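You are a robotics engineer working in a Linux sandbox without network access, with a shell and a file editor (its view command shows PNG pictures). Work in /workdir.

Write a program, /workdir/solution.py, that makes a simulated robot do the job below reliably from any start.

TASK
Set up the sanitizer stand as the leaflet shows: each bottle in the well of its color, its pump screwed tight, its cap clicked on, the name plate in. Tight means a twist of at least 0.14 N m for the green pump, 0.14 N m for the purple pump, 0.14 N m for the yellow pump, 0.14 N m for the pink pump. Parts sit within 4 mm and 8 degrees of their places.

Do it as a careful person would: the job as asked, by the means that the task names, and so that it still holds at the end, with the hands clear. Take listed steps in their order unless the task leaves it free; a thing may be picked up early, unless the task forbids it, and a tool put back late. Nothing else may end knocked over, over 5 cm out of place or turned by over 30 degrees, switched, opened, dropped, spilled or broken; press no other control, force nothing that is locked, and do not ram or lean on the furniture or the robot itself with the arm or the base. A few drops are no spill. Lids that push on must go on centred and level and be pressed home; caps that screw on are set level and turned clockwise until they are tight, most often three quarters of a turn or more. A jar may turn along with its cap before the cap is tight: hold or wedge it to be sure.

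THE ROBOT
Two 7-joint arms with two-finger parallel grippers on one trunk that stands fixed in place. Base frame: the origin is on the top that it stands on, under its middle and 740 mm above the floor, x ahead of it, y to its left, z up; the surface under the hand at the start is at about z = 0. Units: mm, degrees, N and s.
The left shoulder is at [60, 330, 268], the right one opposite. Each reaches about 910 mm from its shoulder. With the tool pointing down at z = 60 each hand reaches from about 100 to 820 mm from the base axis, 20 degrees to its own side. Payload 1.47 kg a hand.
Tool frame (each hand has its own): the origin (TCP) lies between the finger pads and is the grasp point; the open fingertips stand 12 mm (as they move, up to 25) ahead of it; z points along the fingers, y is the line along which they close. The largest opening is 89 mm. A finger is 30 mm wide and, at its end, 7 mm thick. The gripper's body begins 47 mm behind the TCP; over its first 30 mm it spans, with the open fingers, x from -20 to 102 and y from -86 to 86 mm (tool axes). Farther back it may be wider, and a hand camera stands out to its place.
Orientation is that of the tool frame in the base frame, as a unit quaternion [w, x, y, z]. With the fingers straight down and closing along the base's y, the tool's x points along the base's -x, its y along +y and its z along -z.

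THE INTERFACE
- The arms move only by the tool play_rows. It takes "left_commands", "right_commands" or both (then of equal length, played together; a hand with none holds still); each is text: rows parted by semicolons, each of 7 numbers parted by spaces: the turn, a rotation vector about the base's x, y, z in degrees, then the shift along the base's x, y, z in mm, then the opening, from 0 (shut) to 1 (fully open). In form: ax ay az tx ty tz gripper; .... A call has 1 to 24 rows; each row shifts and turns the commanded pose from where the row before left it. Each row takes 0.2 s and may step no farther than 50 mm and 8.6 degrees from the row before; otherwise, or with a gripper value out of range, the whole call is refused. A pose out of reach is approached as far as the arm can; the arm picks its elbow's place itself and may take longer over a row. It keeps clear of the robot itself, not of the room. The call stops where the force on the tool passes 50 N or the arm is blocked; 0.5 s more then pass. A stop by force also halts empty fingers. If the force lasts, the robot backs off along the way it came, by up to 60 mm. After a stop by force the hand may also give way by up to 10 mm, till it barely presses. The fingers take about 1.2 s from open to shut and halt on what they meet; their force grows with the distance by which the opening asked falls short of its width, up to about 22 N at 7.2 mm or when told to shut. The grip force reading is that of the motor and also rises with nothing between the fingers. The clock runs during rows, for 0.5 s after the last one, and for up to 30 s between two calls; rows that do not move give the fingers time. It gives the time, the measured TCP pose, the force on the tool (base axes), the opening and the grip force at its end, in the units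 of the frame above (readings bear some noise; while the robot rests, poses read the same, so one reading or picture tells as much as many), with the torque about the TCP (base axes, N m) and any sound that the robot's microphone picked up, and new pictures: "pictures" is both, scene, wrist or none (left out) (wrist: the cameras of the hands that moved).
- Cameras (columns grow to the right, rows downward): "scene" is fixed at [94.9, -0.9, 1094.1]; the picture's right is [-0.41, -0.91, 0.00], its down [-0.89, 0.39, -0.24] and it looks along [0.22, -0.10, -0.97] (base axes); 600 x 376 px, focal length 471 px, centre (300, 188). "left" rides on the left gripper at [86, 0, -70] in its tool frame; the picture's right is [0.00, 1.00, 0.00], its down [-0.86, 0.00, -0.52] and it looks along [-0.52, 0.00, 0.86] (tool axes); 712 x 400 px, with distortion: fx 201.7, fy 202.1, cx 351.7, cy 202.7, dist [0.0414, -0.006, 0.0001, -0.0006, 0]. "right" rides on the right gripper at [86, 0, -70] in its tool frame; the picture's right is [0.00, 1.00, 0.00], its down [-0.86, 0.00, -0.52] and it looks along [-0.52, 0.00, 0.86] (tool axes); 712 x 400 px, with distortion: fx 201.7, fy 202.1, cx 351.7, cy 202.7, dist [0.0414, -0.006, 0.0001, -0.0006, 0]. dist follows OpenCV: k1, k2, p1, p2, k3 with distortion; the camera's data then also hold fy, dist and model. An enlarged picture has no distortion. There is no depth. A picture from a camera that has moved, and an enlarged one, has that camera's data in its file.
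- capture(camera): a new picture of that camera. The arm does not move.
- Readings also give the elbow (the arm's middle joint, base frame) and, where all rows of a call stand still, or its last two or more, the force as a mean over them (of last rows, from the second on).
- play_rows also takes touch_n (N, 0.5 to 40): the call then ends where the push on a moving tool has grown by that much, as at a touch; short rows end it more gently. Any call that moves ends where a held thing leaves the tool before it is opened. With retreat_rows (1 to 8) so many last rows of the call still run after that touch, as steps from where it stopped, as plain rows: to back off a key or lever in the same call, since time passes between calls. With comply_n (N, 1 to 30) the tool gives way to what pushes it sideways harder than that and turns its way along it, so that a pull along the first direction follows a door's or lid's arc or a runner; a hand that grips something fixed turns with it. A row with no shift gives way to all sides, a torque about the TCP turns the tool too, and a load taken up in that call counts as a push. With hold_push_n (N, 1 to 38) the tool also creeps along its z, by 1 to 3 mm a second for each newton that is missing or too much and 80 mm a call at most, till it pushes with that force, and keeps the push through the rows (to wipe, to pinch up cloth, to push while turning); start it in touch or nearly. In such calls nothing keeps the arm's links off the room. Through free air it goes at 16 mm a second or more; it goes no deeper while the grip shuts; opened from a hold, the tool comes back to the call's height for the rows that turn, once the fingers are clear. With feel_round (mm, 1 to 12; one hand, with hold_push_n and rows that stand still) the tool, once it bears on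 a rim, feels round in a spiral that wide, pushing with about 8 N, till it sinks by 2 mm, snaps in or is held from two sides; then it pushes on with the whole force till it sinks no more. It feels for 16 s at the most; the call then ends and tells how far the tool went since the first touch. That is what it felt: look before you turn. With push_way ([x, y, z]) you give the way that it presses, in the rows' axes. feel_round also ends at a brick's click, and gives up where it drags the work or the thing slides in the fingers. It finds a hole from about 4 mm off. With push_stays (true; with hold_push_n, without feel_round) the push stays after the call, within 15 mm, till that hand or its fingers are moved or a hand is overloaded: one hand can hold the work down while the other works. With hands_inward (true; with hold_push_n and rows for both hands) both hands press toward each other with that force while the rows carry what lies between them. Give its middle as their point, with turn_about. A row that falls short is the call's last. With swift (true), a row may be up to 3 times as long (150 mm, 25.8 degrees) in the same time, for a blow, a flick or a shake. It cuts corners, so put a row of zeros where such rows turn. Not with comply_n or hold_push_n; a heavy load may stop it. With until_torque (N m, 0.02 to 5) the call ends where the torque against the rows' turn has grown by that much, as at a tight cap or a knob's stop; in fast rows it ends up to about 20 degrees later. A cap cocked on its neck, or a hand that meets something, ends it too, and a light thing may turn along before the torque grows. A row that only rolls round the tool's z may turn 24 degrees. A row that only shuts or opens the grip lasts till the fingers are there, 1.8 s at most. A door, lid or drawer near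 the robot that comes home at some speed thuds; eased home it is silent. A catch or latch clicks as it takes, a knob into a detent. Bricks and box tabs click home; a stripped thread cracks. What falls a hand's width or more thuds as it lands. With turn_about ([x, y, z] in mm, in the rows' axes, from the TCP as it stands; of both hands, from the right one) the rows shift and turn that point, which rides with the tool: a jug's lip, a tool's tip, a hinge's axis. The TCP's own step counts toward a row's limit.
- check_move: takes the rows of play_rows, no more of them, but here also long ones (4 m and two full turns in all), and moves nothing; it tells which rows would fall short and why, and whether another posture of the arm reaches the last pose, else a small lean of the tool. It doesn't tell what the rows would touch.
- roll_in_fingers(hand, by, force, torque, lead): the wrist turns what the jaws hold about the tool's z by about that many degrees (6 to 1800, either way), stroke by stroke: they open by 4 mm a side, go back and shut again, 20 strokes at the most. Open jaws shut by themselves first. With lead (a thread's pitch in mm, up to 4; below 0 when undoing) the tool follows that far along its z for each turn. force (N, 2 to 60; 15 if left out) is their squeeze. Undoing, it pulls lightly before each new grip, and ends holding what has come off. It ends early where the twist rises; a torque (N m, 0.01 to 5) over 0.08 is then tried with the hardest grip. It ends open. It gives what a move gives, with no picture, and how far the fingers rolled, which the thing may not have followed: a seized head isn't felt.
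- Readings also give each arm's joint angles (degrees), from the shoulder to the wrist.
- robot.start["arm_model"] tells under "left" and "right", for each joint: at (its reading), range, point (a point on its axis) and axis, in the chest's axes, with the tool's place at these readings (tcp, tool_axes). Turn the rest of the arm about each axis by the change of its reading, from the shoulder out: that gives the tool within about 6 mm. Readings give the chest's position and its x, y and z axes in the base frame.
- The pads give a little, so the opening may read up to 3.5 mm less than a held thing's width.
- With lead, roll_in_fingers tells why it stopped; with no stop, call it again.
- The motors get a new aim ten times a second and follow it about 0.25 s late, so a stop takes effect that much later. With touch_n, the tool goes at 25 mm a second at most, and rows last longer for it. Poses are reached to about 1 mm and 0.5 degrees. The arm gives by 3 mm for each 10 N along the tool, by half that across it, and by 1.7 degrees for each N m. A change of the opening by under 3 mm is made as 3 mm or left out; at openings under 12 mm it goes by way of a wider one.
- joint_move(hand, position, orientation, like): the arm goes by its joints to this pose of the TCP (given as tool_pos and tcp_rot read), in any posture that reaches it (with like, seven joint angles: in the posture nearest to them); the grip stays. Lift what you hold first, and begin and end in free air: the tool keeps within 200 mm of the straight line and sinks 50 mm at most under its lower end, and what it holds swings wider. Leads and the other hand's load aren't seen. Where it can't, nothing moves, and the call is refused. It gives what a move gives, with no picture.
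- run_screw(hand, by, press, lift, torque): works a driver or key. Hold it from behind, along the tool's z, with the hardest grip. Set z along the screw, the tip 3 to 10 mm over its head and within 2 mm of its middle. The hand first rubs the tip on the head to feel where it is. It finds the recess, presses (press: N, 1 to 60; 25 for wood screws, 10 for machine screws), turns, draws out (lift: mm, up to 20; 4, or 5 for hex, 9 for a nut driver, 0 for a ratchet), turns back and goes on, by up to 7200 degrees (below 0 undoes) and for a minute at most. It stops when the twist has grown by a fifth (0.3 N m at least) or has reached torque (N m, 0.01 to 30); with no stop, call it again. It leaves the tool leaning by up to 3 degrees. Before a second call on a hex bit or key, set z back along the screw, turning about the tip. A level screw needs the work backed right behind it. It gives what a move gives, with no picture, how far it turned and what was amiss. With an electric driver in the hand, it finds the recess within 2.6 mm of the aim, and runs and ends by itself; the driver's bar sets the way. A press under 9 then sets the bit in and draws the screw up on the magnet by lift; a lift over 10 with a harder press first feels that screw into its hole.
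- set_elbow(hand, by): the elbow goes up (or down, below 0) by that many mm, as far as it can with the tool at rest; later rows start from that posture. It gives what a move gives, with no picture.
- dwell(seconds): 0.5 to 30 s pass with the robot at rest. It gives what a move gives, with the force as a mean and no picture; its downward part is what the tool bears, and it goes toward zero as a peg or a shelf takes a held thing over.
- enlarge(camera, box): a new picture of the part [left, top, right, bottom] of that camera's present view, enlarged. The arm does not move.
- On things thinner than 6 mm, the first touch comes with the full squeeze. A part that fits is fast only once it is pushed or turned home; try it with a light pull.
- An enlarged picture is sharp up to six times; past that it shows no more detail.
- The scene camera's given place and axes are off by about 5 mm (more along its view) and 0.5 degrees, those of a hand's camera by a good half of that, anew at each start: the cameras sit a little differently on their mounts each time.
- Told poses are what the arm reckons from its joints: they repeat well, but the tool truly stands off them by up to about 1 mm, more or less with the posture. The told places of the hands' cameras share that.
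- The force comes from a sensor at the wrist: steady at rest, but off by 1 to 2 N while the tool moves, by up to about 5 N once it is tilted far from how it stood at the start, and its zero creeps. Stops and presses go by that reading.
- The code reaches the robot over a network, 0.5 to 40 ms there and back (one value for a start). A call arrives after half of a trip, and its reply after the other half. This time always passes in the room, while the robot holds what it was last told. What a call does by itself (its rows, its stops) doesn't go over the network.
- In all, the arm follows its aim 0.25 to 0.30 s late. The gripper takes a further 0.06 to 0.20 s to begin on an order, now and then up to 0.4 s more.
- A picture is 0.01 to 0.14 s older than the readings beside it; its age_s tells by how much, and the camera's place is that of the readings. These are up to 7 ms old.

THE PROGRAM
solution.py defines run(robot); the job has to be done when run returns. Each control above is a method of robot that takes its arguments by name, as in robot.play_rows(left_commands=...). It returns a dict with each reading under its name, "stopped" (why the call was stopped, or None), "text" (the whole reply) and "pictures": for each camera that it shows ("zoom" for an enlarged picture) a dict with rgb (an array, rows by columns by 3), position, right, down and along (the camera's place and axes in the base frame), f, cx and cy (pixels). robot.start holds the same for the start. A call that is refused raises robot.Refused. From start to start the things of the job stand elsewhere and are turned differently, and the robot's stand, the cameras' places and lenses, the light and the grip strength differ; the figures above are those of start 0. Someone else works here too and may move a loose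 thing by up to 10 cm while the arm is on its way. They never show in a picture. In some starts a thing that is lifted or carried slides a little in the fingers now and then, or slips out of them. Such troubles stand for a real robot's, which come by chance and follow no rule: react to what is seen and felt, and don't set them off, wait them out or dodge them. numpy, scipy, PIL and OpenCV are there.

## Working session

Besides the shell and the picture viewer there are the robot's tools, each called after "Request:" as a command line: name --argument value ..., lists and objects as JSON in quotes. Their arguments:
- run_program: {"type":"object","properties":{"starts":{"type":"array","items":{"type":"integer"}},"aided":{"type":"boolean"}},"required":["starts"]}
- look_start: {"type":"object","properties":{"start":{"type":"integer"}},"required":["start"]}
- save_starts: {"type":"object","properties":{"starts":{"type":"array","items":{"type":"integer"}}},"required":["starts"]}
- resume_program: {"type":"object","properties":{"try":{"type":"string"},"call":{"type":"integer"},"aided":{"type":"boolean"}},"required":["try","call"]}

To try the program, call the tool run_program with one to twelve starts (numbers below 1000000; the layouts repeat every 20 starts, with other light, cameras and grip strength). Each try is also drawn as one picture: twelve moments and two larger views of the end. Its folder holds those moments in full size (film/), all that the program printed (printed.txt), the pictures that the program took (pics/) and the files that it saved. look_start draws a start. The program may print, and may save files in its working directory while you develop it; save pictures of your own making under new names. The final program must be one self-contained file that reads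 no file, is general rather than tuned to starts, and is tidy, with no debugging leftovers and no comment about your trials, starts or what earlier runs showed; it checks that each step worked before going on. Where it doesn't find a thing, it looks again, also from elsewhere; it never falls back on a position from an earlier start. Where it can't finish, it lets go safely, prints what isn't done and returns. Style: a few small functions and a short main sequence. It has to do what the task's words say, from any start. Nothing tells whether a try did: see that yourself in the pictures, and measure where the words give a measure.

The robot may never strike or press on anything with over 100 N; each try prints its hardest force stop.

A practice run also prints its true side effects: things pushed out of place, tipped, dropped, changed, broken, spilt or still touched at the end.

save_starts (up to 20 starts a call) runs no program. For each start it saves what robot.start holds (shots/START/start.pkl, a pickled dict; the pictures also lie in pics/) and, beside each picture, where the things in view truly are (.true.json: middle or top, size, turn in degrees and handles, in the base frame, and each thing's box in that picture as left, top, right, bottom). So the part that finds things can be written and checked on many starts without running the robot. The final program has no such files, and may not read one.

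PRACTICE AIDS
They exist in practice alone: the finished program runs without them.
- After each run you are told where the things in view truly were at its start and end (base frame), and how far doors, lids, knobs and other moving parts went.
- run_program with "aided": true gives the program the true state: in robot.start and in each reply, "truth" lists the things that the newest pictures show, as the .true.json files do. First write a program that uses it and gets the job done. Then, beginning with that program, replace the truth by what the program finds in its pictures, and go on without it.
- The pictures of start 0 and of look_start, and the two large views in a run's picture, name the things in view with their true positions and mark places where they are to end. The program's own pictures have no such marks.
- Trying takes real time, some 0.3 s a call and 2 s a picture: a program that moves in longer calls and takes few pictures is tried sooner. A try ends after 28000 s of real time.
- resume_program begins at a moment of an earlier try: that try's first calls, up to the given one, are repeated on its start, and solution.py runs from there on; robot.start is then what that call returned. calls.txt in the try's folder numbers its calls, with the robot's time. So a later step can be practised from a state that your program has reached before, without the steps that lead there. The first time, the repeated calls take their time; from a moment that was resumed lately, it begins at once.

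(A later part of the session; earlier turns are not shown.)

```bash
cd /workdir && cat src/d_vision.py src/d_world.py
```

```text
# ---------------------------------------------------------------- pictures and fitting

# Middle and half width of the hue, and the saturation, once a picture is balanced to grey.
TINTS = {"green": (130, 50, 0.3), "purple": (262, 30, 0.36), "yellow": (54, 11.5, 0.56),
         "pink": (330, 32, 0.3), "teal": (195, 45, 0.18), "wood": (45, 22, 0.24)}
Edges = namedtuple("Edges", "points normals offsets weights")
Fit = namedtuple("Fit", "thing quality count")
# How far a thing may be expected to have turned about, and shifted along, each axis.
FREE, UPRIGHT, LEVEL = (30, 30, 30, 30, 30, 30), (0, 0, 30, 30, 30, 1), (0, 0, 30, 30, 30, 0)
NEARBY, LYING, STANDING = (4, 4, 4, 3, 3, 3), (4, 4, 4, 3, 3, 0), (0, 0, 3, 2.5, 2.5, 0)
SLIDING, SLIPPING, MOUNT = (0, 4, 0, 2, 0, 3), (0, 16, 0, 8, 0, 12), (0.3, 0.3, 0.3, 0.3, 0.3, 0.3)


def grey_gains(rgb):
    """The channel gains that make the gripper's shell, and all that looks like it, grey."""
    pixels = cv2.blur(rgb.astype(np.float32), (5, 5))[::4, ::4]
    grey = unit(np.median(pixels[-4:, 70:108], axis=(0, 1)))
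    pixels = unit(pixels[(pixels.min(2) > 50) & (pixels.max(2) < 250)])
    for _ in range(5):
        grey = np.average(pixels, 0, np.exp(-(norm(pixels - grey, axis=1) / 0.035) ** 2) + 1e-9)
    return grey.max() / grey


def tint_of(rgb, tint):
    """How well each pixel matches a tint, from 0 to 1."""
    hue, saturation, value = cv2.split(cv2.cvtColor(rgb.astype(np.float32), cv2.COLOR_RGB2HSV))
    if tint == "dark":
        return np.clip(2.5 * (1 - value / (value.max(1, keepdims=True) + 1)), 0, 1)
    if tint == "grey":
        most = saturation.max(1, keepdims=True)
        return np.clip((most - saturation) / np.maximum(0.5 * most, 0.13), 0, 1)
    middle, width, full = TINTS[tint]
    off = np.abs((hue - middle + 180) % 360 - 180) / width
    full = full * np.where(value > 250, 0.6, 1 + 12 / (value + 1))
    return np.clip(saturation / full, 0, 1) * np.clip(3 - 2.5 * off, 0, 1)


class Picture:
    """A hand camera's picture, balanced and free of distortion."""

    def __init__(self, data, arm, arms):
        fx, fy = data["f"], data.get("fy", data["f"])
        self.lens = np.array([[fx, 0, data["cx"]], [0, fy, data["cy"]], [0, 0, 1]])
        self.rgb = np.clip(data["rgb"] * arm.gains, 0, 255).astype(np.uint8)
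        if data.get("dist") is not None:
            self.rgb = cv2.remap(self.rgb, *cv2.initUndistortRectifyMap(
                self.lens, np.array(data["dist"]), None, self.lens, self.rgb.shape[1::-1], cv2.CV_32FC1),
                cv2.INTER_CUBIC)
        self.arm, self.tool = arm, arm.pose
        self.locate()
        self.patches = {}
        balls = np.vstack([MAST] + [b[0] for a in arms for b in a.balls(a.joints[None], loaded=False)])
        self.free = self.beside(balls) & (ndimage.minimum_filter(self.rgb.max(2), 5) > 0)

    def locate(self):
        self.pose = self.tool @ self.arm.mount @ CAMERA
        self.eye = self.pose[:3, 3]

    def beside(self, balls):
        """The pixels that none of the balls covers."""
        height, width = self.rgb.shape[:2]
        far = norm(balls[:, :3] - self.eye, axis=1)
        balls, far = balls[far > balls[:, 3] + 25], far[far > balls[:, 3] + 25]
        rays = self.rays(np.stack(np.meshgrid(np.arange(2, width + 2, 4), np.arange(2, height + 2, 4)), -1))
        cones = (balls[:, :3] - self.eye).T / np.sqrt(far ** 2 - (balls[:, 3] + 2) ** 2)
        free = (rays.astype(np.float32) @ cones.astype(np.float32)).max(-1) < 1
        return np.kron(free, np.ones((4, 4), bool))[:height, :width]

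    def rays(self, pixels):
        return unit(np.insert(pixels, 2, 1, axis=-1) @ (self.pose[:3, :3] @ inv(self.lens)).T)

    def project(self, points):
        seen = (points - self.eye) @ self.pose[:3, :3] @ self.lens.T
        depth = seen[..., 2:]
        return np.where(depth > 5, seen[..., :2] / np.maximum(depth, 5), -1e4).astype(np.float32)

    def sample(self, image, points):
        """The image's values at a two-dimensional array of points; zero beyond its rim."""
        return cv2.remap(image.astype(np.uint8, copy=False), self.project(points), None, cv2.INTER_LINEAR)

    def shows(self, points):
        return self.sample(self.free.view(np.uint8), points) > 0

    def frames(self, corners):
        """Whether a solid lies in front of the camera and at least partly within the picture."""
        pixels, size = self.project(corners), self.free.shape[::-1]
        return pixels.min() > -5e3 and (pixels.max(0) > 0).all() and (pixels.min(0) < size).all()

    def unexplained(self, tint, things):
        """The patches of a tint that none of the things accounts for, and the pixels that they do."""
        if tint not in self.patches:
            self.patches[tint] = (tint_of(cv2.blur(self.rgb, (3, 3)), tint) > 0.6) & self.free
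        known = np.zeros(self.free.shape, np.uint8)
        for thing in things:
            for piece in (piece for piece in thing.pieces if piece.tint == tint):
                corners = placed(thing.pose, piece.corners)
                if self.frames(corners):
                    cv2.fillConvexPoly(known, cv2.convexHull(self.project(corners)).astype(np.int32), 1)
        known = cv2.dilate(known, np.ones((9, 9))) > 0
        patches = (self.patches[tint] & ~known).astype(np.uint8)
        outlines = cv2.findContours(patches, cv2.RETR_EXTERNAL, cv2.CHAIN_APPROX_SIMPLE)[0]
        return [cv2.convexHull(line) for line in outlines if cv2.contourArea(line) > 40], known

    def outline(self, corners):
        """Points along the outline of a convex solid, and the ways out of it across the sight lines."""
        hull = corners[cv2.convexHull(self.project(corners), returnPoints=False)[:, 0]]
        sides = np.roll(hull, -1, 0) - hull
        marks = np.concatenate([[0], np.cumsum(norm(np.cross(sides, unit(hull - self.eye)), axis=1))])
        count = int(3 * np.sqrt(marks[-1])) + 1
        lengths = (np.arange(count) + 0.5) / count * marks[-1]
        share, side = np.modf(np.interp(lengths, marks, range(len(marks))))
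        side = side.astype(int) % len(hull)
        points = hull[side] + share[:, None] * sides[side]
        return points, unit(np.cross(sides[side], points - self.eye))

    def edges(self, points, normals, tint, reach):
        """How far along each normal the outline really lies, and how much to trust that."""
        steps = np.linspace(-1.3, 1.3, 41) * reach
        rgb = self.sample(self.rgb, points[:, None] + normals[:, None] * steps[:, None]).astype(np.float32)
        pixel = norm(points[0] - self.eye) / self.lens[0, 0]
        blur = max(1, 0.7 * pixel / (steps[1] - steps[0]))
        if tint == "line":
            smooth, gap = ndimage.gaussian_filter1d(rgb, blur, 1), int(3.5 / (steps[1] - steps[0])) + 1
            wide = np.pad(smooth, ((0, 0), (gap, gap), (0, 0)), "edge")
            both = ((smooth - wide[:, :-2 * gap]) * (smooth - wide[:, 2 * gap:])).sum(2)
            score = clear = np.sqrt(np.maximum(both, 0)) / 30
        else:
            shade = unit(rgb + 20) if tint in COLOURS else rgb
            score = clear = norm(ndimage.gaussian_filter1d(shade, blur, 1, 1), axis=2) * blur / 10
            if tint != "white":
                inside = tint_of(rgb, "dark" if tint == "teal" else tint)
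                clear = -ndimage.gaussian_filter1d(inside, 2 * blur, 1, 1) * 8 * blur
                score = score * np.clip(clear, 0, 0.7)
        best = (score * (1 - 0.3 * (steps / reach) ** 2))[:, 3:-3].argmax(1) + 3
        found = clear[np.arange(len(best)), best] > 0.45
        return Edges(points, normals, steps[best], found / np.hypot(0.6, pixel))


def hidden(eye, points, things, tint=None, own=None):
    """Which points lie behind a piece of the things, or in line with a piece of the same tint."""
    covered, far = np.zeros(len(points), bool), norm(points - eye, axis=1)
    pieces = [(thing, piece) for thing in things for piece in thing.pieces]
    bounds = np.concatenate([thing.bounds for thing in things])
    centres, radii = bounds[:, :3] - eye, bounds[:, 3]
    near = ((points - eye) / far[:, None] @ centres.T) ** 2 > (centres ** 2).sum(1) - radii ** 2
    for i in np.flatnonzero(near.any(0) & (radii < 1000)):
        thing, piece = pieces[i]
        if piece is not own:
            limit = np.inf if piece.tint == tint and tint in TINTS else 1 - 5 / far
            covered |= piece.entry(placed(thing.inverse, eye)[0], placed(thing.inverse, points), 0.7) < limit
    return covered


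def measure(things, pictures, others, reach):
    """The edges that the pictures show near the outlines of the things."""
    found = [Edges(np.zeros((0, 3)), np.zeros((0, 3)), np.zeros(0), np.zeros(0))]
    pieces = [(thing, piece) for thing in things for piece in thing.pieces + MARKS.get(thing.kind, [])]
    for picture, (thing, piece) in itertools.product(pictures, pieces):
        corners = placed(thing.pose, piece.corners)
        if piece.tint and picture.frames(corners):
            points, normals = picture.outline(corners)
            sides = points[:, None] + normals[:, None] * [[-2], [2]]
            glaring = (picture.sample(picture.rgb, sides) > 245).all((1, 2)) & (piece.tint not in TINTS)
            seen = picture.shows(sides).all(1) & ~glaring
            if seen.any():
                seen[seen] = ~hidden(picture.eye, points[seen], [*things, *others], piece.tint, piece)
            if seen.any():
                found.append(picture.edges(points[seen], normals[seen], piece.tint, reach))
    return Edges(*map(np.concatenate, zip(*found)))


def leverage(edges, pose):
    """How far each edge moves for a turn about, and a shift along, each axis of a pose."""
    moments = np.radians(np.cross(edges.points - pose[:3, 3], edges.normals))
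    return np.hstack([moments @ pose[:3, :3], edges.normals @ pose[:3, :3]])


def adjust(slopes, offsets, weights, back, freedom, reach):
    """The change that explains the offsets best, with outliers ignored and a pull toward back."""
    change, stiffness = np.zeros(len(back)), (np.array(freedom) + 1e-4) ** -2
    for scale in reach * np.array([1, 0.5, 0.3, 0.2, 0.2, 0.2]):
        trusted = slopes.T * (weights / (1 + ((offsets - slopes @ change) / scale) ** 2)) ** 2 / 10
        change = np.linalg.solve(trusted @ slopes + np.diag(stiffness), trusted @ offsets + back * stiffness)
    return change


def fit(thing, pictures, others, freedom, reaches=(12, 6, 3.5), pivot=None, load=()):
    """Moves a model and its load onto their outlines, as freely as is given for each turn and shift
    of the pivot. Returns it, the share of its outline that is borne out, and how many points showed."""
    pivot = shift(thing.pose[:3, 3]) if pivot is None else pivot
    first, motion = inv(pivot) @ thing.pose, np.eye(4)
    for reach in reaches:
        carried = [part.at(pivot @ motion @ inv(pivot) @ part.pose) for part in load]
        edges = measure([thing, *carried], pictures, others, reach)
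        slopes = leverage(edges, pivot @ shift(motion[:3, 3]))
        change = adjust(slopes, *edges[2:], difference(motion, np.eye(4)), freedom, reach)
        motion = moved(motion, change)
        thing = thing.at(pivot @ motion @ first)
    near = (edges.weights > 0) * np.exp(-((edges.offsets - slopes @ change) * edges.weights / 2) ** 2)
    return Fit(thing, near.sum() / (len(near) + 3), len(near))


def track(thing, pictures, others, freedom, pivot=None, load=()):
    """Fits a thing near its last place, unless one farther off explains the pictures clearly better."""
    near = fit(thing, pictures, others, freedom, (4, 3.5), pivot, load)
    far = fit(thing, pictures, others, 6 * np.array(freedom), (12, 8, 5, 3.5), pivot, load)
    return far if far.quality * min(1, (far.count + 10) / (near.count + 10)) > near.quality + 0.1 else near


def mount_by_fingers(picture):
    """How far a camera sits off its place on the hand, from where it sees the open fingers."""
    picture.free[:] = True
    fingers = fit(Thing("fingers", pose=picture.tool), [picture], [], (0, 0, 0, 9, 9, 9), (9, 6, 4, 3, 2))[0]
    return inv(fingers.pose) @ picture.tool


def calibrate(arms, things, pictures, others):
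    """Corrects how the cameras sit, so that all pictures agree on where the things stand."""
    count, first = len(arms) + len(things), [arm.mount for arm in arms]
    for reach in (5, 3):
        rows = []
        for (i, thing), picture in itertools.product(enumerate(things, len(arms)), pictures):
            edges = measure([thing], [picture], [other for other in others if other is not thing], reach)
            slopes = np.zeros((len(edges.points), count, 6))
            slopes[:, i] = leverage(edges, shift(thing.pose[:3, 3]))
            slopes[:, arms.index(picture.arm)] = -leverage(edges, picture.tool)
            rows.append((slopes.reshape(-1, 6 * count), *edges[2:]))
        back = np.zeros((count, 6))
        back[:len(arms)] = [difference(arm.mount, mount) for arm, mount in zip(arms, first)]
        changes = adjust(*map(np.concatenate, zip(*rows)), back.ravel(),
                         MOUNT * len(arms) + LEVEL * len(things), reach).reshape(-1, 6)
        for arm, change in zip(arms, changes):
            arm.mount = moved(arm.mount, change)
        for thing, change in zip(things, changes[len(arms):]):
            thing.place(moved(thing.pose, change))
        for picture in pictures:
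            picture.locate()


# ---------------------------------------------------------------- what stands where

CELL = 4.0
BENCH = grid(np.arange(0, 900, CELL), np.arange(-1100, 1100, CELL))
PARTS = [*itertools.product(("bottle", "pump", "cap"), COLOURS), ("plate", "teal")]


def bare_wood(pictures):
    """A map of the bench: for each cell, the share of the pictures that show wood there."""
    seen = np.array([picture.shows(BENCH) for picture in pictures])
    wood = seen * [tint_of(picture.sample(picture.rgb, BENCH), "wood") for picture in pictures]
    return (wood.sum(0) / np.maximum(seen.sum(0), 1)).astype(np.float32)


def footprints(wood, half_x, half_y, yaws, allowed=True, open_back=False):
    """The poses of the rectangles that stand out best from the wood."""
    span = np.arange(-60, 61) * CELL
    cells, matches = grid(span, span), []
    for yaw in yaws:
        x, y, _ = np.moveaxis(cells @ spin(yaw * Z)[:3, :3], -1, 0)
        outside = np.maximum(np.abs(x) - half_x, np.abs(y) - half_y)
        pattern = outside * np.exp(-(outside / 7) ** 2) * ((y < 0) | (not open_back))
        matches.append((cv2.filter2D(wood, -1, pattern) * allowed).ravel())
    matches, places = np.array(matches), BENCH.reshape(-1, 3)
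    for _ in range(8):
        turn, cell = np.unravel_index(matches.argmax(), matches.shape)
        yield shift(places[cell]) @ spin(yaws[turn] * Z)
        matches[:, norm(places - places[cell], axis=1) < 25] = 0


def best_fit(fits):
    return max(fits, key=lambda result: result.quality, default=Fit(None, 0, 0))


def rests(part, things):
    """Whether a part neither floats above the things nor is sunk into the bench."""
    return clearance(things, part.balls()) < 10 and part.outskirts(0)[:, 2].min() > -16


def right_way_up(plate, pictures):
    """The plate, turned so that its lettering lies in its upper half."""
    lines = placed(plate.pose, [[(x, 0, z) for x in range(-45, 46)] for z in (14, 26)])
    lower, upper = sum(picture.sample(picture.rgb, lines).std(1).sum(1) for picture in pictures)
    return plate if upper > lower else plate.at(plate.pose @ UPSIDE_DOWN["plate"])


class World:
    """All that has been seen: the room, the stand and the loose parts."""

    def __init__(self):
        self.room = [Thing("wall"), Thing("wall", pose=frame(-330 * X, X, Y)), Thing("mast")]
        self.parts, self.lost, self.trays, self.unexplored = {}, {}, [], []
        self.low = self.high = self.stand = self.leaflet = None

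    def obstacles(self, *but):
        return [thing for thing in [*self.room, *self.unexplored, *self.parts.values()] if thing not in but]

    def find_walls(self, pictures):
        """The bench stands in a corner, with walls along its right and its far edge."""
        wood = ndimage.binary_opening((bare_wood(pictures) > 0.7) & (BENCH[..., 0] > 100), np.ones((9, 9)))
        areas = ndimage.label(wood)[0]
        wood &= np.bincount(areas.ravel())[areas] * CELL ** 2 > 120 ** 2
        self.low, self.high = BENCH[wood].min(0) * Y, BENCH[wood].max(0) + 200 * Z
        self.room += [Thing("wall", pose=frame(self.low - 5, Y)),
                      Thing("wall", pose=frame(self.high - 20, -X, Y))]
        before_leaflet = frame((self.high[0] - 230) * X, heading(180, LEAFLET_LEAN), Y)
        self.unexplored = [Thing("wall", pose=shift(150 * Z)), Thing("wall", pose=before_leaflet)]

    def find_stand(self, pictures):
        load, fits = self.load(self.stand), []
        decks = footprints(bare_wood(pictures), 130, 51, range(0, 180, 3))
        for deck, yaw in itertools.product(decks, (0, 180)):
            stand = Thing("stand", pose=deck @ spin(yaw * Z) @ shift(11 * Y))
            carried = [part.at(stand.pose @ self.stand.inverse @ part.pose) for part in load]
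            fits.append(fit(stand, pictures, [], LEVEL, load=carried))
        return best_fit(fits).thing

    def find_furniture(self, pictures):
        wood = bare_wood(pictures)
        foot = next(footprints(wood, 210, 40, [-90], BENCH[..., 0] > self.high[0] - 250, True))
        self.leaflet = Thing("leaflet", pose=frame(placed(foot, -40 * Y)[0], heading(180, LEAFLET_LEAN), -Y))
        self.stand = self.find_stand(pictures)
        for kind, side in (("rack", -1), ("tray", 1)):
            beside = side * (BENCH[..., 1] - self.stand.pose[1, 3]) > 150
            pose = next(footprints(wood, 135, 160, range(-120, -59, 2), beside))
            self.trays.append(fit(Thing(kind, pose=pose), pictures, self.room, LEVEL, (8, 5))[0])
        self.room += [self.leaflet, *self.trays, self.stand]
        self.unexplored = []

    def floor(self, point):
        """The height of the table or tray under a point."""
        below = point * (X + Y) + Z
        return 4.0 * any(box_distance(tray, placed(tray.inverse, below))[0] < 0 for tray in self.trays)

    def settle(self, thing):
        """Sets a part that nearly rests on the bench exactly on it. Tells how freely it may be fitted."""
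        at, (x, _, z) = thing.pose[:3, 3], thing.pose[:3, :3].T
        upright = thing.kind != "pump" and abs(z[2]) > 0.99
        pose = frame(at, z * Z, x) if upright else thing.pose
        height = placed(pose, thing.pieces[0].corners)[:, 2].min() - self.floor(thing.middle)
        if abs(height) > 4.5 or thing.kind == "plate" and upright:
            return NEARBY
        thing.place(shift(-height * Z) @ pose)
        return STANDING if upright else LYING

    def goal(self, thing):
        """Where a part belongs."""
        x, y = (0, SLOT_Y) if thing.kind == "plate" else (WELLS[thing.colour], 0)
        return self.stand.pose @ shift((x, y, DECK + SEATS.get(thing.kind, 0)))

    def seated(self, thing):
        """Whether a part is in its place, even if it is not yet fast."""
        off = inv(self.goal(thing)) @ thing.pose
        return off[2, 2] > 0.97 and norm(off[:3, 3]) < {"pump": 16, "cap": 9}.get(thing.kind, 7)

    def load(self, thing):
        return [part for part in self.parts.values() if thing is self.stand and self.seated(part)]

    def sightings(self, tint, pictures):
        """The points at which unexplained patches of a tint meet, the likeliest first."""
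        things, points, maps = self.obstacles(), [np.zeros((0, 3))], []
        for picture in pictures:
            patches, known = picture.unexplained(tint, things)
            votes = (known | ~picture.free).astype(np.uint8)
            for patch in patches:
                moments = cv2.moments(patch)
                ray = picture.rays(np.array([moments["m10"], moments["m01"]]) / moments["m00"])
                line = picture.eye + np.outer(np.arange(4, 160, 4) - picture.eye[2], ray / min(ray[2], -0.01))
                printed = hidden(picture.eye, line[:1], [self.leaflet])[0]
                cv2.fillConvexPoly(votes, patch, 1 if printed else 2)
                beside = np.clip(line - self.high, 0, 250 * Y)
                points.append(line[(box_distance(self, line - beside) <= 0) & ~printed])
            maps.append(cv2.GaussianBlur(votes * 100, (0, 0), picture.lens[0, 0] / 100))
        points, found = np.vstack(points)[:30000], []
        if len(points):
            votes = sum((picture.sample(votes, points[None])[0] / 100 - 1) * picture.shows(points[None])[0]
                        * ~hidden(picture.eye, points, things) for picture, votes in zip(pictures, maps))
            while votes.max() > 1 and len(found) < 5:
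                found.append(points[votes.argmax()])
                votes[norm(points - found[-1], axis=1) < 35] = 0
        return found

    def sharpest(self, point, pictures, own=None, count=6):
        """The pictures that show a point best, no two of them from one place."""
        chosen, things = [], self.obstacles(own)
        for picture in sorted(pictures, key=lambda p: norm(p.eye - point) / p.lens[0, 0]):
            if (len(chosen) < count and picture.shows(point[None, None]).all()
                    and all(norm(picture.eye - other.eye) > 10 for other in chosen)
                    and not hidden(picture.eye, point[None], things)[0]):
                chosen.append(picture)
        return chosen

    def guesses(self, kind, point, toppled):
        """The poses from which to fit a part that was sighted at a point, and how freely."""
        foot, guesses = shift((*point[:2], self.floor(point))), []
        yaws = {"bottle": (0, 30, 60), "pump": (), "cap": (0,), "plate": range(0, 180, 15)}[kind]
        for yaw, offset in itertools.product(yaws, (-35, 0, 35) if kind == "plate" else (0,)):
            guesses.append((foot @ spin(yaw * Z) @ shift(offset * X), UPRIGHT))
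        if toppled or kind == "pump":
            yaws = range(0, 180, 15) if kind == "plate" else range(0, 360, 45)
            axes = [heading(yaw, rise) for yaw in yaws for rise in (5, -40, 50)] + [heading(0, 89)]
            for axis in axes:
                guesses.append((frame(point, axis, np.cross(axis, Z)) @ shift(-MIDDLES[kind] * Z), FREE))
        return guesses

    def identify(self, kinds, colour, point, pictures):
        """The part that best explains a sighting, and how well."""
        things, pictures, fits = self.obstacles(), self.sharpest(point, pictures), []
        for kind in kinds if len(pictures) > 1 else ():
            rough = [(fit(Thing(kind, colour, pose), pictures[:3], [], freedom, (14, 8)), freedom)
                     for pose, freedom in self.guesses(kind, point, (kind, colour) in self.lost)]
            for result, freedom in sorted(rough, key=lambda pair: -pair[0].quality)[:len(rough) // 8 + 1]:
                fits.append(fit(result.thing, pictures, things, freedom, (10, 6, 4, 3.5)))
        return best_fit(result for result in fits if result.count > 35 and rests(result.thing, things))

    def search(self, wanted, pictures, qualities=(0.6, 0.5)):
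        """Looks for the wanted parts among all that the known things do not account for."""
        for needed, colour in itertools.product(qualities, (*COLOURS, "teal")):
            tried = []
            while kinds := [key[0] for key in wanted if key[1] == colour and key not in self.parts]:
                points = [p for p in self.sightings(colour, pictures) if all(norm(p - q) > 20 for q in tried)]
                if not points:
                    break
                tried.append(points[0])
                thing, quality, _ = self.identify(kinds, colour, points[0], pictures)
                if quality > needed:
                    fallen_plate = thing.kind == "plate" and thing.key in self.lost
                    self.add(right_way_up(thing, pictures) if fallen_plate else thing)

    def add(self, thing):
        self.settle(thing)
        self.parts[thing.key] = thing
        self.lost.pop(thing.key, None)

    def lose(self, thing):
        self.lost[thing.key] = self.parts.pop(thing.key, thing)

    def compare(self, thing, pictures, freedom):
        """A thing's pose in the pictures, and how far it has moved: inf if it is gone, nan if
        they do not tell."""
        load = self.load(thing)
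        found = track(thing, pictures, self.obstacles(thing, *load), freedom, load=load)
        if found.count < 20 or found.quality < 0.45:
            return thing.pose, np.inf if found.count >= 20 and found.quality < 0.25 else np.nan
        return found.thing.pose, found.thing.distance(thing)

    def refit(self, thing, pictures, freedom):
        pose, distance = self.compare(thing, pictures, freedom)
        self.move(thing, pose)
        return distance

    def move(self, thing, pose):
        for part in self.load(thing):
            part.place(pose @ thing.inverse @ part.pose)
        thing.place(pose)

    def check_near(self, picture, things):
        """Loses the parts that a picture ought to show from near by, but does not show where they were."""
        for thing in things:
            if norm(thing.middle - picture.eye) < 280:
                found = fit(thing, [picture], self.obstacles(thing), NEARBY, (6, 4.5))
                if found.count > 18 and found.quality < 0.2:
                    self.lose(thing)
```

```bash
cd /workdir && cat src/e_motion.py src/f_look.py src/g_grasp.py
```

```text
# ---------------------------------------------------------------- moving

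ELBOW_PLAY, CRUISE = 4.5, 270.0
# Where an idle hand waits, the best place first: its distance from the shoulder, and how far it swings out.
PARKING = [(320, 60), (320, 40), (320, 20), (320, 0), (320, -20), (400, 0), (400, -20), (480, 0), (480, -20)]
Plan = namedtuple("Plan", "cost choice knots rises postures tightness")


class Setback(Exception):
    """A step that did not work and may be tried again."""


def grips(gap, width):
    return max(0.4, width - 4.5) < gap < width + 4


def parking(arm):
    """The poses in which an arm may wait, and their ranks."""
    places = [[frame(arm.points[0] + distance * heading(out * arm.side) + 100 * Z, -Z, heading(yaw))]
              for distance, out in PARKING for yaw in range(0, 360, 45)]
    return places, np.arange(len(places)) // 8


class Mover:
    """Moves the arms so that they keep clear of each other and of all that the world holds."""

    def __init__(self, robot, world):
        self.robot, self.world = robot, world
        self.arms = [Arm(name, robot.start) for name in ("left", "right")]
        self.opening = {arm: 1.0 for arm in self.arms}
        self.rng = np.random.default_rng(0)

    def other(self, arm):
        return self.arms[arm is self.arms[0]]

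    def call(self, control, **arguments):
        try:
            reply = getattr(self.robot, control)(**arguments)
        except self.robot.Refused as refusal:
            raise Setback(f"{control} was refused: {refusal}") from None
        for arm in self.arms:
            arm.read(reply)
            if arm.held and not grips(arm.gap, arm.width):
                self.world.lose(arm.held)
                arm.held = None
        return reply

    def room(self, arm, joints, with_hand=True):
        """For each posture, how far the arm is from coming too near to anything."""
        other = self.other(arm)
        robot = np.vstack([MAST] + [b[0] for b in other.balls(other.joints[None])])
        robot = robot[robot[:, 3] > 6]
        upper, fore, hand = arm.balls(joints)
        things = self.world.obstacles(arm.held, other.held) + list(self.world.lost.values())
        links, bulk = np.concatenate([upper[:, 5:], fore], 1), hand[:, hand[0, :, 3] > 6]
        gaps = [clearance(things, links, 70) - 12, ball_gap(links, robot) - 25, ball_gap(bulk, robot) - 25,
                ball_gap(bulk, upper) - 24, ball_gap(fore[:, -12:], upper) - 10,
                ball_gap(bulk, fore[:, :-13]) - 5]
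        if with_hand:
            gaps += [clearance(things, hand, 70) - 15, clearance(PILLARS, hand, 70)]
        return np.min(gaps, 0)

    def propose(self, arm, goals, daring):
        """Ways to the goals: four knots each, and how far the elbow rises at each knot."""
        count, here = len(goals), arm.coordinates(arm.pose[None])
        way = arm.coordinates(goals) - here
        way[:, 5] = way[:, 5] % 360 - 360 * (np.arange(count) % 2)
        bold = daring * self.rng.uniform(0, 1, (count, 1, 1))
        inward = np.sqrt(bold) * self.rng.uniform(0, [[0], [0.5], [0.5], [0]], (count, 4, 1))
        knots = here + way[:, None] * np.abs([[0], [0], [1], [1]] - inward)
        knots[:, 1:3, 2] = np.maximum(knots[:, 1:3, 2], CRUISE - SHOULDER[2])
        detour = self.rng.normal(0, [90, 35, 60, 20, 20, 30], (count, 2, 6))
        detour[:, :, 2] = np.abs(detour[:, :1, 2]) * 1.5
        knots[:, 1:3] += bold * detour
        rises = self.rng.choice([-110, -60, -30, -12, 12, 30, 60, 110], (count, 4))
        return knots, rises * (self.rng.uniform(0, 1, (count, 4)) < 0.55 * np.sqrt(daring))

    def rehearse(self, arm, knots, rises):
        """The postures along each way, and the least freedom to move that they leave."""
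        joints, ease, passed = np.tile(arm.joints, (len(knots), 1)), np.full(len(knots), 40.0), []
        slack = max(0, 1 - arm.follow(joints[:1], arm.pose[None])[1][0])
        steps = int(np.abs(np.diff(knots, axis=1) / [40, 7, 40, 12, 12, 16]).max()) + 1
        for knot in range(4):
            some = np.flatnonzero(rises[:, knot] * (ease > 0))
            if len(some):
                stages, sure = arm.lift_elbow(joints[some], rises[some, knot])
                ease[some[~sure]] = -1
                for stage in stages[1::2]:
                    joints[some] = stage
                    passed.append(joints.copy())
            leg = np.linspace(knots[:, knot], knots[:, knot + 1], steps + 1) if knot < 3 else [knots[:, 3]]
            for point in leg:
                live = np.flatnonzero(ease > 0)
                if len(live):
                    joints[live], now = arm.follow(joints[live], arm.poses(point[live]))
                    ease[live] = np.minimum(ease[live], now + slack)
                passed.append(joints.copy())
        return np.stack(passed, 1), ease

    def room_to_work(self, arm, joints, paths):
        """The least room that the arm has as it follows each path of tool poses."""
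        room, joints = np.full(len(joints), 40.0), joints.copy()
        for step in range(paths.shape[1]):
            live = np.flatnonzero(room > 0)
            if len(live):
                joints[live], ease = arm.follow(joints[live], paths[live, step])
                room[live] = np.min([room[live], ease, self.room(arm, joints[live], step == 0)], 0)
        return room

    def drafts(self, arm, paths, costs, daring, choices=None):
        """Plans that end well, the best first. What they would meet on their way is still open."""
        choices = choices or range(len(paths))
        choices = np.repeat(choices, 2 * (max(1, 200 // len(choices)) if daring else 1))
        knots, rises = self.propose(arm, paths[choices, 0], daring)
        passed, ease = self.rehearse(arm, knots, rises)
        live = np.flatnonzero(ease > 0)
        rooms = self.room_to_work(arm, passed[live, -1], paths[choices[live]])
        effort = (rises != 0).sum(1) / 4 + norm(np.diff(passed, axis=1), axis=2).sum(1) / 200
        strain = ((passed[:, -1, 0:5:2] / 130) ** 4).sum(1)
        plans = []
        for i, room in zip(live[rooms > 0], rooms[rooms > 0]):
            tightness = 30 / (room + 2) + strain[i]
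            cost = costs[choices[i]] + effort[i] + tightness + 10 / (ease[i] + 2)
            plans.append(Plan(cost, choices[i], knots[i], rises[i], passed[i], tightness))
        return sorted(plans, key=lambda plan: plan.cost)

    def plan(self, arm, paths, costs=0.0, efforts=(0, 0.3, 1, 0.5, 1, 1.4)):
        """The best way to the beginning of one of the paths, such that the arm can follow it."""
        paths, costs, best, promising = np.asarray(paths), np.zeros(len(paths)) + costs, None, set()
        for turn, daring in enumerate(efforts if len(paths) else ()):
            drafts = self.drafts(arm, paths, costs, daring, turn > 2 and sorted(promising))[:40]
            promising.update(plan.choice for plan in drafts[:15])
            for plan in drafts:
                if best and plan.cost > best.cost:
                    break
                room = self.room(arm, np.vstack([arm.joints, plan.postures]))
                spare = (room - np.minimum(0, np.maximum.accumulate(room) - 1)).min()
                if spare > 0 and not (best and plan.cost + 4 / (spare + 2) > best.cost):
                    best = plan._replace(cost=plan.cost + 4 / (spare + 2))
                    if spare > 15:
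                        break
            if best and best.tightness < 2 + 3 * daring and costs[best.choice] < costs.min() + 1 + 3 * daring:
                break
        return best

    def travel(self, arm, paths, costs=0.0, plan=None):
        """Takes the tool to the beginning of the best of the paths, and tells which that is.
        Where there is no way, it tries again from another posture."""
        arm.parked = False
        for turn in range(5 if len(paths) else 0):
            plan = plan or self.plan(arm, paths, costs)
            if plan and self.carry_out(arm, plan):
                return plan.choice
            places, ranks = parking(arm)
            if turn and not plan and (detour := self.plan(arm, places, self.rng.permutation(ranks))):
                self.carry_out(arm, detour)
            plan = None
        raise Setback(f"the {arm.name} arm has no free way")

    def park(self, arm):
        places, ranks = parking(arm)
        arm.parked = ranks[self.travel(arm, places, ranks)] < 6

    def make_way(self, arm):
        other = self.other(arm)
        if not (other.parked or other.held):
            with suppress(Setback):
                self.park(other)

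    def carry_out(self, arm, plan):
        """Plays a plan for as long as the arm goes as rehearsed, and tells whether it did."""
        way = []
        for knot, rise in enumerate(plan.rises):
            if rise:
                if not (self.sweep(arm, way) and self.lift_elbow(arm, rise)):
                    return False
                way = []
            way += list(arm.poses(np.linspace(plan.knots[knot], plan.knots[min(knot + 1, 3)], 150)))
        return self.sweep(arm, way)

    def lift_elbow(self, arm, rise):
        expected = arm.lift_elbow(arm.joints[None], np.array([rise]))[0][-1]
        self.call("set_elbow", hand=arm.name, by=float(rise + np.sign(rise) * ELBOW_PLAY))
        return np.abs(arm.joints - expected).max() < 6

    def sweep(self, arm, way):
        """Plays closely spaced tool poses in the longest rows allowed. Tells whether it arrived."""
        poses = [arm.pose]
        for pose, following in zip(way, way[1:]):
            step = inv(poses[-1]) @ following
            if norm(step[:3, 3]) > 40 or np.trace(step) < 2 + 2 * np.cos(np.radians(8.4)):
                poses.append(pose)
        steps = [difference(a, b) for a, b in zip(poses, poses[1:] + way[-1:])]
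        if norm(steps) > 1 and (stopped := self.play(arm, steps)["stopped"]):
            raise Setback(stopped)
        return not way or norm(difference(arm.pose, way[-1])) < 4

    def play(self, arm, steps, **options):
        rows = [" ".join(f"{value:.3f}" for value in (*step, self.opening[arm])) for step in steps]
        for done in range(0, len(rows), 24):
            commands = {arm.name + "_commands": "; ".join(rows[done:done + 24])}
            reply = self.call("play_rows", **commands, **options)
            if reply["stopped"]:
                break
        return reply

    def glide(self, arm, pose, pace=25.0, **options):
        """Moves the tool straight to a pose, by pace mm a row. Tells whether it stopped short."""
        change = difference(arm.pose, pose)
        count = int(max(norm(change[:3]) / 7, norm(change[3:]) / pace)) + 1
        stopped = norm(change) > 1 and self.play(arm, [change / count] * count, **options)["stopped"]
        return stopped or norm(difference(arm.pose, pose)) > 4

    def grip(self, arm, gap):
        self.opening[arm] = min(gap / OPEN, 1)
        self.play(arm, np.zeros((2, 6)))


# ---------------------------------------------------------------- looking

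FINGER_BOX, NEAR_BOX, FAR_BOX = (232, 215, 472, 350), (178, 0, 534, 200), (210, 150, 494, 310)
FOCUS = CAMERA[:3, 3] + 270 * heading(180, 68)
VIEWS = np.array([frame(0 * Z, -Z, heading(yaw)) @ spin(-tilt * Y) @ shift(-FOCUS)
                  for yaw in range(0, 360, 30) for tilt in (-70, -55, -22, 0, 20, 35)])


class Scout(Mover):
    """Takes the cameras to where they see well, and keeps the world up to date."""

    def __init__(self, robot):
        super().__init__(robot, World())
        self.searches = Counter()

    def picture(self, arm, box=None):
        reply = (self.robot.capture(camera=arm.name) if box is None
                 else self.robot.enlarge(camera=arm.name, box=[int(side) for side in box]))
        return Picture(next(iter(reply["pictures"].values())), arm, self.arms)

    def zoom(self, arm, points):
        """An enlarged picture that takes in the points."""
        seen = placed(inv(arm.pose @ CAMERA), points)
        pixels = np.clip(seen[:, :2] / np.maximum(seen[:, 2:], 10) * 204 + (352, 203), 0, (712, 400))
        half = np.clip((np.ptp(pixels, axis=0) / (1.78, 1)).max() / 2 + 8, 36, 200) * np.array([1.78, 1])
        middle = np.clip((pixels.min(0) + pixels.max(0)) / 2, half, (712, 400) - half)
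        return self.picture(arm, (*(middle - half), *(middle + half)))

    def arms_for(self, point):
        """The free arms, the handier one first."""
        free = [arm for arm in self.arms if not arm.held]
        return sorted(free, key=lambda arm: -arm.side * point[1] + 100 * arm.parked)

    def view(self, arm, point, earlier=(), own=None):
        """Takes the camera to where it sees a point freely, from another side than the earlier pictures."""
        poses, other = shift(point) @ VIEWS, self.other(arm)
        eyes, things = (poses @ CAMERA)[:, :3, 3], self.world.obstacles(own)
        costs = np.array([10 * hidden(eye, point + WAYS[::3] * (25, 25, 8), things).mean() for eye in eyes])
        sights = np.insert(np.linspace(eyes, 0.8 * point + 0.2 * eyes, 12, axis=1), 3, 10, 2)
        costs += 10 * (ball_gap(sights, np.hstack(other.balls(other.joints[None]))) < 0)
        costs += 10 * (poses[:, 2, 3] < 150)
        if own and own.kind == "plate":
            costs += 10 * np.maximum(0, 0.5 - np.abs(unit(eyes - point) @ own.pose[:3, 1]))
        for picture in earlier:
            costs += np.maximum(0, 60 - angle(eyes - point, picture.eye - point)) / 10
        self.travel(arm, poses[:, None], costs)

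    def survey(self):
        """Finds the walls, then passes each camera over its half of the bench and finds all the rest."""
        world, pictures = self.world, []
        for arm in self.arms:
            arm.mount = mount_by_fingers(self.picture(arm, FINGER_BOX))
            pictures += [self.picture(arm), self.picture(arm, NEAR_BOX)]
        world.find_walls(pictures)
        stations = world.low[1] + 150 + 195 * np.arange(6)
        choices = list(itertools.product((0, -40, 40, -80), (0, -25, 25)))
        for arm, y in zip(np.repeat(self.arms[::-1], 3), stations[[2, 1, 0, 5, 4, 3]]):
            self.make_way(arm)
            with suppress(Setback):
                self.travel(arm, [[frame((400 + x, y, 290), -Z, heading(yaw))] for x, yaw in choices],
                            [abs(x) / 40 + abs(yaw) / 10 for x, yaw in choices])
                pictures += [self.picture(arm, box) for box in (NEAR_BOX, FAR_BOX, None)]
        world.find_furniture(pictures)
        world.search(PARTS, pictures)
        world.lost = {key: Thing(*key, world.trays[0].pose) for key in PARTS if key not in world.parts}
        self.sharpen(pictures)

    def sharpen(self, pictures):
        """Calibrates both cameras with views of the stand from other sides, then corrects all places."""
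        world = self.world
        for arm in np.repeat(self.arms, 2):
            with suppress(Setback):
                self.make_way(arm)
                self.view(arm, world.stand.middle, [p for p in pictures if p.arm is arm][-2:], world.stand)
                pictures.append(self.picture(arm, NEAR_BOX))
        standing = [thing for thing in world.parts.values() if world.settle(thing) == STANDING]
        sharp = [picture for picture in pictures if picture.lens[0, 0] > 300]
        calibrate(self.arms, [world.stand, *standing], sharp, world.obstacles())
        for tray in world.trays:
            world.refit(tray, sharp, STANDING)
        for thing in (thing for thing in world.parts.values() if thing not in standing):
            freedom = FREE if thing.kind == "pump" else UPRIGHT
            world.refit(thing, world.sharpest(thing.middle, pictures, thing), freedom)
            world.settle(thing)

    def views_of(self, point, count, own=None):
        """Pictures of a point from several sides. After each side it yields all that it has taken."""
        pictures, arms = [], self.arms_for(point)
        while arms and len(pictures) < 2 * count:
            try:
                self.make_way(arms[0])
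                self.view(arms[0], point, pictures[::2], own)
            except Setback:
                arms.pop(0)
            else:
                pictures += [self.picture(arms[0]), self.zoom(arms[0], point + 100 * WAYS)]
                yield pictures

    def find(self, key):
        """Looks for a lost part, first where it last was, then all over the bench."""
        world, last = self.world, self.world.lost[key]
        spots = grid((200, 420), np.linspace(world.low[1] + 170, world.high[1] - 50, 5)) + 20 * Z
        spots = sorted(spots.reshape(-1, 3), key=lambda spot: norm(spot - last.middle))
        for spot in [np.minimum(last.middle, world.high * (X + Y) + 60 * Z), *spots]:
            for pictures in itertools.islice(self.views_of(spot, 3, last), 1, None):
                for tray in world.trays:
                    world.refit(tray, pictures, STANDING)
                found = track(last, pictures[1::2], world.obstacles(), NEARBY)
                if found.quality > (0.65 if len(pictures) < 6 else 0.45) and found.count > 35:
                    world.add(found.thing)
                world.search(list(world.lost), pictures, [0.65 if len(pictures) < 6 else 0.55])
                if key in world.parts:
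                    return
        print(f"The {last} is nowhere to be seen.")
        self.searches[key] += 1

    def find_lost(self):
        for key in PARTS:
            if key in self.world.lost and self.searches[key] < 2:
                self.find(key)


# ---------------------------------------------------------------- planning grasps

Grasp = namedtuple("Grasp", "tool width cost margin", defaults=[1.5])
Way = namedtuple("Way", "cost grasp path")
PLAY, MAKESHIFT = 10.0, 5.0


def pinch(point, width, depth, tilt, cost=0.0, yaw=0.0):
    """A grasp from a part's top, tilted about the closing line, with the point so deep between the pads."""
    tool = frame(point, -Z, heading(yaw)) @ spin(tilt * Y) @ shift((depth - fingertip(width)) * Z)
    return Grasp(tool, width, cost)


def turned(grasp, pose, **changes):
    return grasp._replace(tool=pose @ grasp.tool, **changes)


def body_grasps(width, tilts, holds):
    return [pinch(z * Z, width, depth, tilt, cost) for tilt in tilts for z, depth, cost in holds]


ASLANT = [side * tilt for tilt in (30, 45, 65, 90, 115, 135, 150) for side in (-1, 1)]
GRASPS = {
    "bottle": body_grasps(44, range(-120, 121, 20), [(68, 18, 0), (66, 8, 1.5)])
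              + [pinch((93 + heading(abs(tilt)) @ (7, 15.5, 0)) * Z, 22, 7, tilt, MAKESHIFT, yaw)
                 for tilt in (0, 20, -20, 40, -40, 60, -60, 90, -90) for yaw in (0, 45)],
    "pump": body_grasps(32, range(-150, 151, 15), [(0, 9, 0), (0, 5, 1.5)])
            + body_grasps(16, ASLANT, [(39, 6, MAKESHIFT)])
            + body_grasps(4, ASLANT, [(-42, 6, MAKESHIFT), (-62, 6, MAKESHIFT), (-82, 5, 6), (-50, 3.5, 8)]),
    "cap": body_grasps(31, range(-180, 180, 15), [(22, 11, 0), (28, 7, 1.5), (17, 3, 1.5)])
           + [turned(pinch(0 * Z, 36, 6, tilt, MAKESHIFT, yaw), frame(18 * Z, X, Y))
              for tilt in (-30, 0, 30) for yaw in (0, 180)],
    "plate": [pinch((x, 0, 33), 4, 7, tilt, abs(x) / 15)
              for x in range(-44, 45, 11) for tilt in (0, 10, -10, 20, -20, 40, -40)]
             + [turned(pinch(0 * Z, 40, 1.7, 0, 2 - abs(x) / 22, yaw), frame((x, 0, 20), Y, X), margin=-1)
                for x in (-44, -22, 22, 44) for yaw in (0, 180)]}
TURNS = {kind: np.array([spin(turn * Z) for turn in range(0, 360, step)])
         for kind, step in (("bottle", 90), ("pump", 15), ("cap", 15), ("plate", 180))}
HOSTS = {"bottle": ["stand"], "pump": ["bottle", "stand", "rack"], "cap": ["pump"], "plate": ["stand"]}
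# How a part may be put down, the best way first.
RESTS = {"bottle": [np.eye(4), frame((-48, 0, 22), X, Z)],
         "pump": [frame((20, 0, 16), X, Z)],
         "cap": [np.eye(4), frame((-18, 0, 15.5), X, Z), UPSIDE_DOWN["cap"]],
         "plate": [np.eye(4), frame(2 * Z, X, Y)]}
# Ways to take a part from its place: up, sideways and up again.
EXITS = [(20, 0, 50), (20, 0, 105), (20, 0, 160)] + [
    (up, side * sideways, 140 - up) for sideways in (40, 90) for up in (40, 10) for side in (-1, 1)]


def hosts_of(thing, others):
    """The things that an upright part is stuck in or on."""
    kinds = HOSTS[thing.kind] if thing.pose[2, 2] > 0.9 else []
    return [other for other in others if other.kind in kinds and clearance([other], thing.balls()) < -2.5]


def exit_paths(tools, exit):
    """For each tool pose, the poses that lead to it from free air, always in the plane of the pads."""
    sideways = unit(np.cross(Z, tools[:, :3, 1]))
    up = np.cross(tools[:, :3, 1], sideways)
    paths = np.repeat(tools[:, None], 4, 1)
    paths[:, 2::-1, :3, 3] += np.cumsum(np.stack([up, sideways, up], 1) * np.array(exit)[:, None], 1)
    return paths


def along(paths, spacing):
    """The poses of all paths, step by step."""
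    return np.concatenate([np.linspace(a, b, int(np.ceil(norm(a[0] - b[0]) / spacing)), False)
                           for a, b in itertools.pairwise(paths.swapaxes(0, 1))])


def path_room(thing, grasp, paths, others, hosts):
    """For each path, the least room that the open hand and the part in it have. The part may go on
    touching what it touches now."""
    tools, hand = along(paths, 11), hand_balls(grasp.width + PLAY)
    room = clearance(others + PILLARS, placed_balls(tools, hand), 20)
    load = placed_balls(along(paths, 3) @ inv(grasp.tool), BALLS[thing.kind])
    load_room = clearance([other for other in others if other not in hosts], load, 20)
    load_room = load_room[:-2].min(0) - np.clip(load_room[-1], -3, 0)
    beside = clearance([thing.at(np.eye(4))], placed_balls(grasp.tool @ inv(paths[:, -1]) @ tools, hand), 2)
    beside = beside.min(0) - np.minimum(beside[-1], 0) * (grasp.margin < 0)
    in_the_open = clearance(others, np.hstack([placed_balls(tools[0], hand), load[0]])) > 16
    usable = in_the_open & (beside > grasp.margin - 1)
    return np.where(usable, np.minimum(room.min(0), 3 * load_room + 3), -np.inf)


def find_ways(world, thing, poses, grasps, costs=itertools.repeat(0)):
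    """The ways in which a hand could take a part from one of the poses, or leave it there."""
    others, found = world.obstacles(thing), []
    hosts = hosts_of(thing.at(poses[0]), others)
    costs = np.repeat([cost for cost, _ in zip(costs, poses)], len(TURNS[thing.kind]))
    poses = np.concatenate([pose @ TURNS[thing.kind] for pose in poses])
    for grasp in grasps:
        tools = poses @ grasp.tool
        slant, lean = angle(tools[:, :3, 2], -Z), np.abs(tools[:, 2, 1])
        awkwardness = costs + grasp.cost + (slant / 50) ** 2 + 10 * lean ** 2
        left = np.flatnonzero((slant < 95) & (lean < 0.8))
        room, hand = np.full(len(tools), -np.inf), hand_balls(grasp.width + PLAY)
        room[left] = clearance(others + PILLARS, placed_balls(tools[left], hand), 20)
        for rank, exit in enumerate(EXITS[:3] if hosts else EXITS):
            if len(left := np.flatnonzero(room > grasp.margin)):
                paths = exit_paths(tools[left], exit)
                for i, path, free in zip(left, paths, path_room(thing, grasp, paths, others, hosts)):
                    if free > grasp.margin:
                        cost = awkwardness[i] + 20 / (min(free, room[i]) + 3) + rank / 8
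                        found.append(Way(cost, grasp, path))
                    if free >= min(room[i], 6):
                        room[i] = -np.inf
    return sorted(found, key=lambda way: way.cost)


def ways_to_take(world, thing):
    pose = thing.pose
    if thing.kind in ("pump", "cap"):
        pose = frame(pose[:3, 3], pose[:3, 2], Z if abs(pose[2, 2]) < 0.98 else X)
    return find_ways(world, thing, [pose], GRASPS[thing.kind])


def split(ways):
    return np.reshape([way.path for way in ways], (-1, 4, 4, 4)), np.array([way.cost for way in ways])


def grasps_in(ways):
    return list({id(way.grasp): way.grasp for way in ways}.values())


def ways_to_goal(world, thing, grasps):
    """Ways to put a part in its place. Held by the neck, a bottle may turn and miss its square well."""
    grasps = [grasp for grasp in grasps if thing.kind != "bottle" or grasp.cost < MAKESHIFT]
    leans = (0, 3, 6, 9) if thing.kind == "plate" else (0,)
    goal = world.goal(thing) @ shift(THREAD * (thing.kind == "pump") * Z)
    poses = [goal @ shift(6 * Z) @ spin(lean * X) @ shift(-6 * Z) for lean in leans]
    return find_ways(world, thing, poses, grasps, [lean / 6 for lean in leans])


def ways_to_offer(world, thing, grasps):
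    """Ways to hold a part out to the other hand."""
    side = np.copysign(1, thing.middle[1] - world.stand.middle[1])
    offered = frame((380, world.stand.middle[1] + 230 * side, 180), Z - side * Y, X)
    return find_ways(world, thing, [offered], grasps)


def ways_aside(world, thing, grasps):
    """Ways to put a part down where there is the most room round it. If it lies, then with its
    top away from the nearer shoulder, as that is how it can be taken best."""
    spots = BENCH[60:110:5, ::5].reshape(-1, 3)
    spots = spots[spots[:, 1] < world.high[1] - 120]
    low, high = (np.insert(spots + z * Z, 3, 0, 1)[:, None] for z in (15, 85))
    room = np.minimum(clearance(world.obstacles(thing, world.room[0], *world.trays), low, 140),
                      clearance(world.trays[:1], high, 140))
    for tray, reach in zip(world.trays, (1, -1)):
        outside = (np.abs(placed(tray.inverse, spots)) - tray.high)[:, :2].max(1)
        room = np.minimum(room, 3 * np.maximum(outside, reach * outside))
    room -= np.abs(spots[:, 1] - world.stand.middle[1]) / 20 + np.abs(spots[:, 0] - 370) / 5
    poses, costs = [], []
    for _ in range(4):
        spot = spots[room.argmax()]
        outward = frame(spot + world.floor(spot) * Z, Z, spot - SHOULDER * (1, np.copysign(1, spot[1]), 0))
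        for (rank, rest), yaw in itertools.product(enumerate(RESTS[thing.kind]), range(-90, 91, 30)):
            poses.append(outward @ spin(yaw * Z) @ rest)
            costs.append(5 * rank ** 2 + (yaw / 50) ** 2 - room.max() / 15)
        room[norm(spots - spot, axis=1) < 100] = -np.inf
    return find_ways(world, thing, poses, grasps, costs)
```

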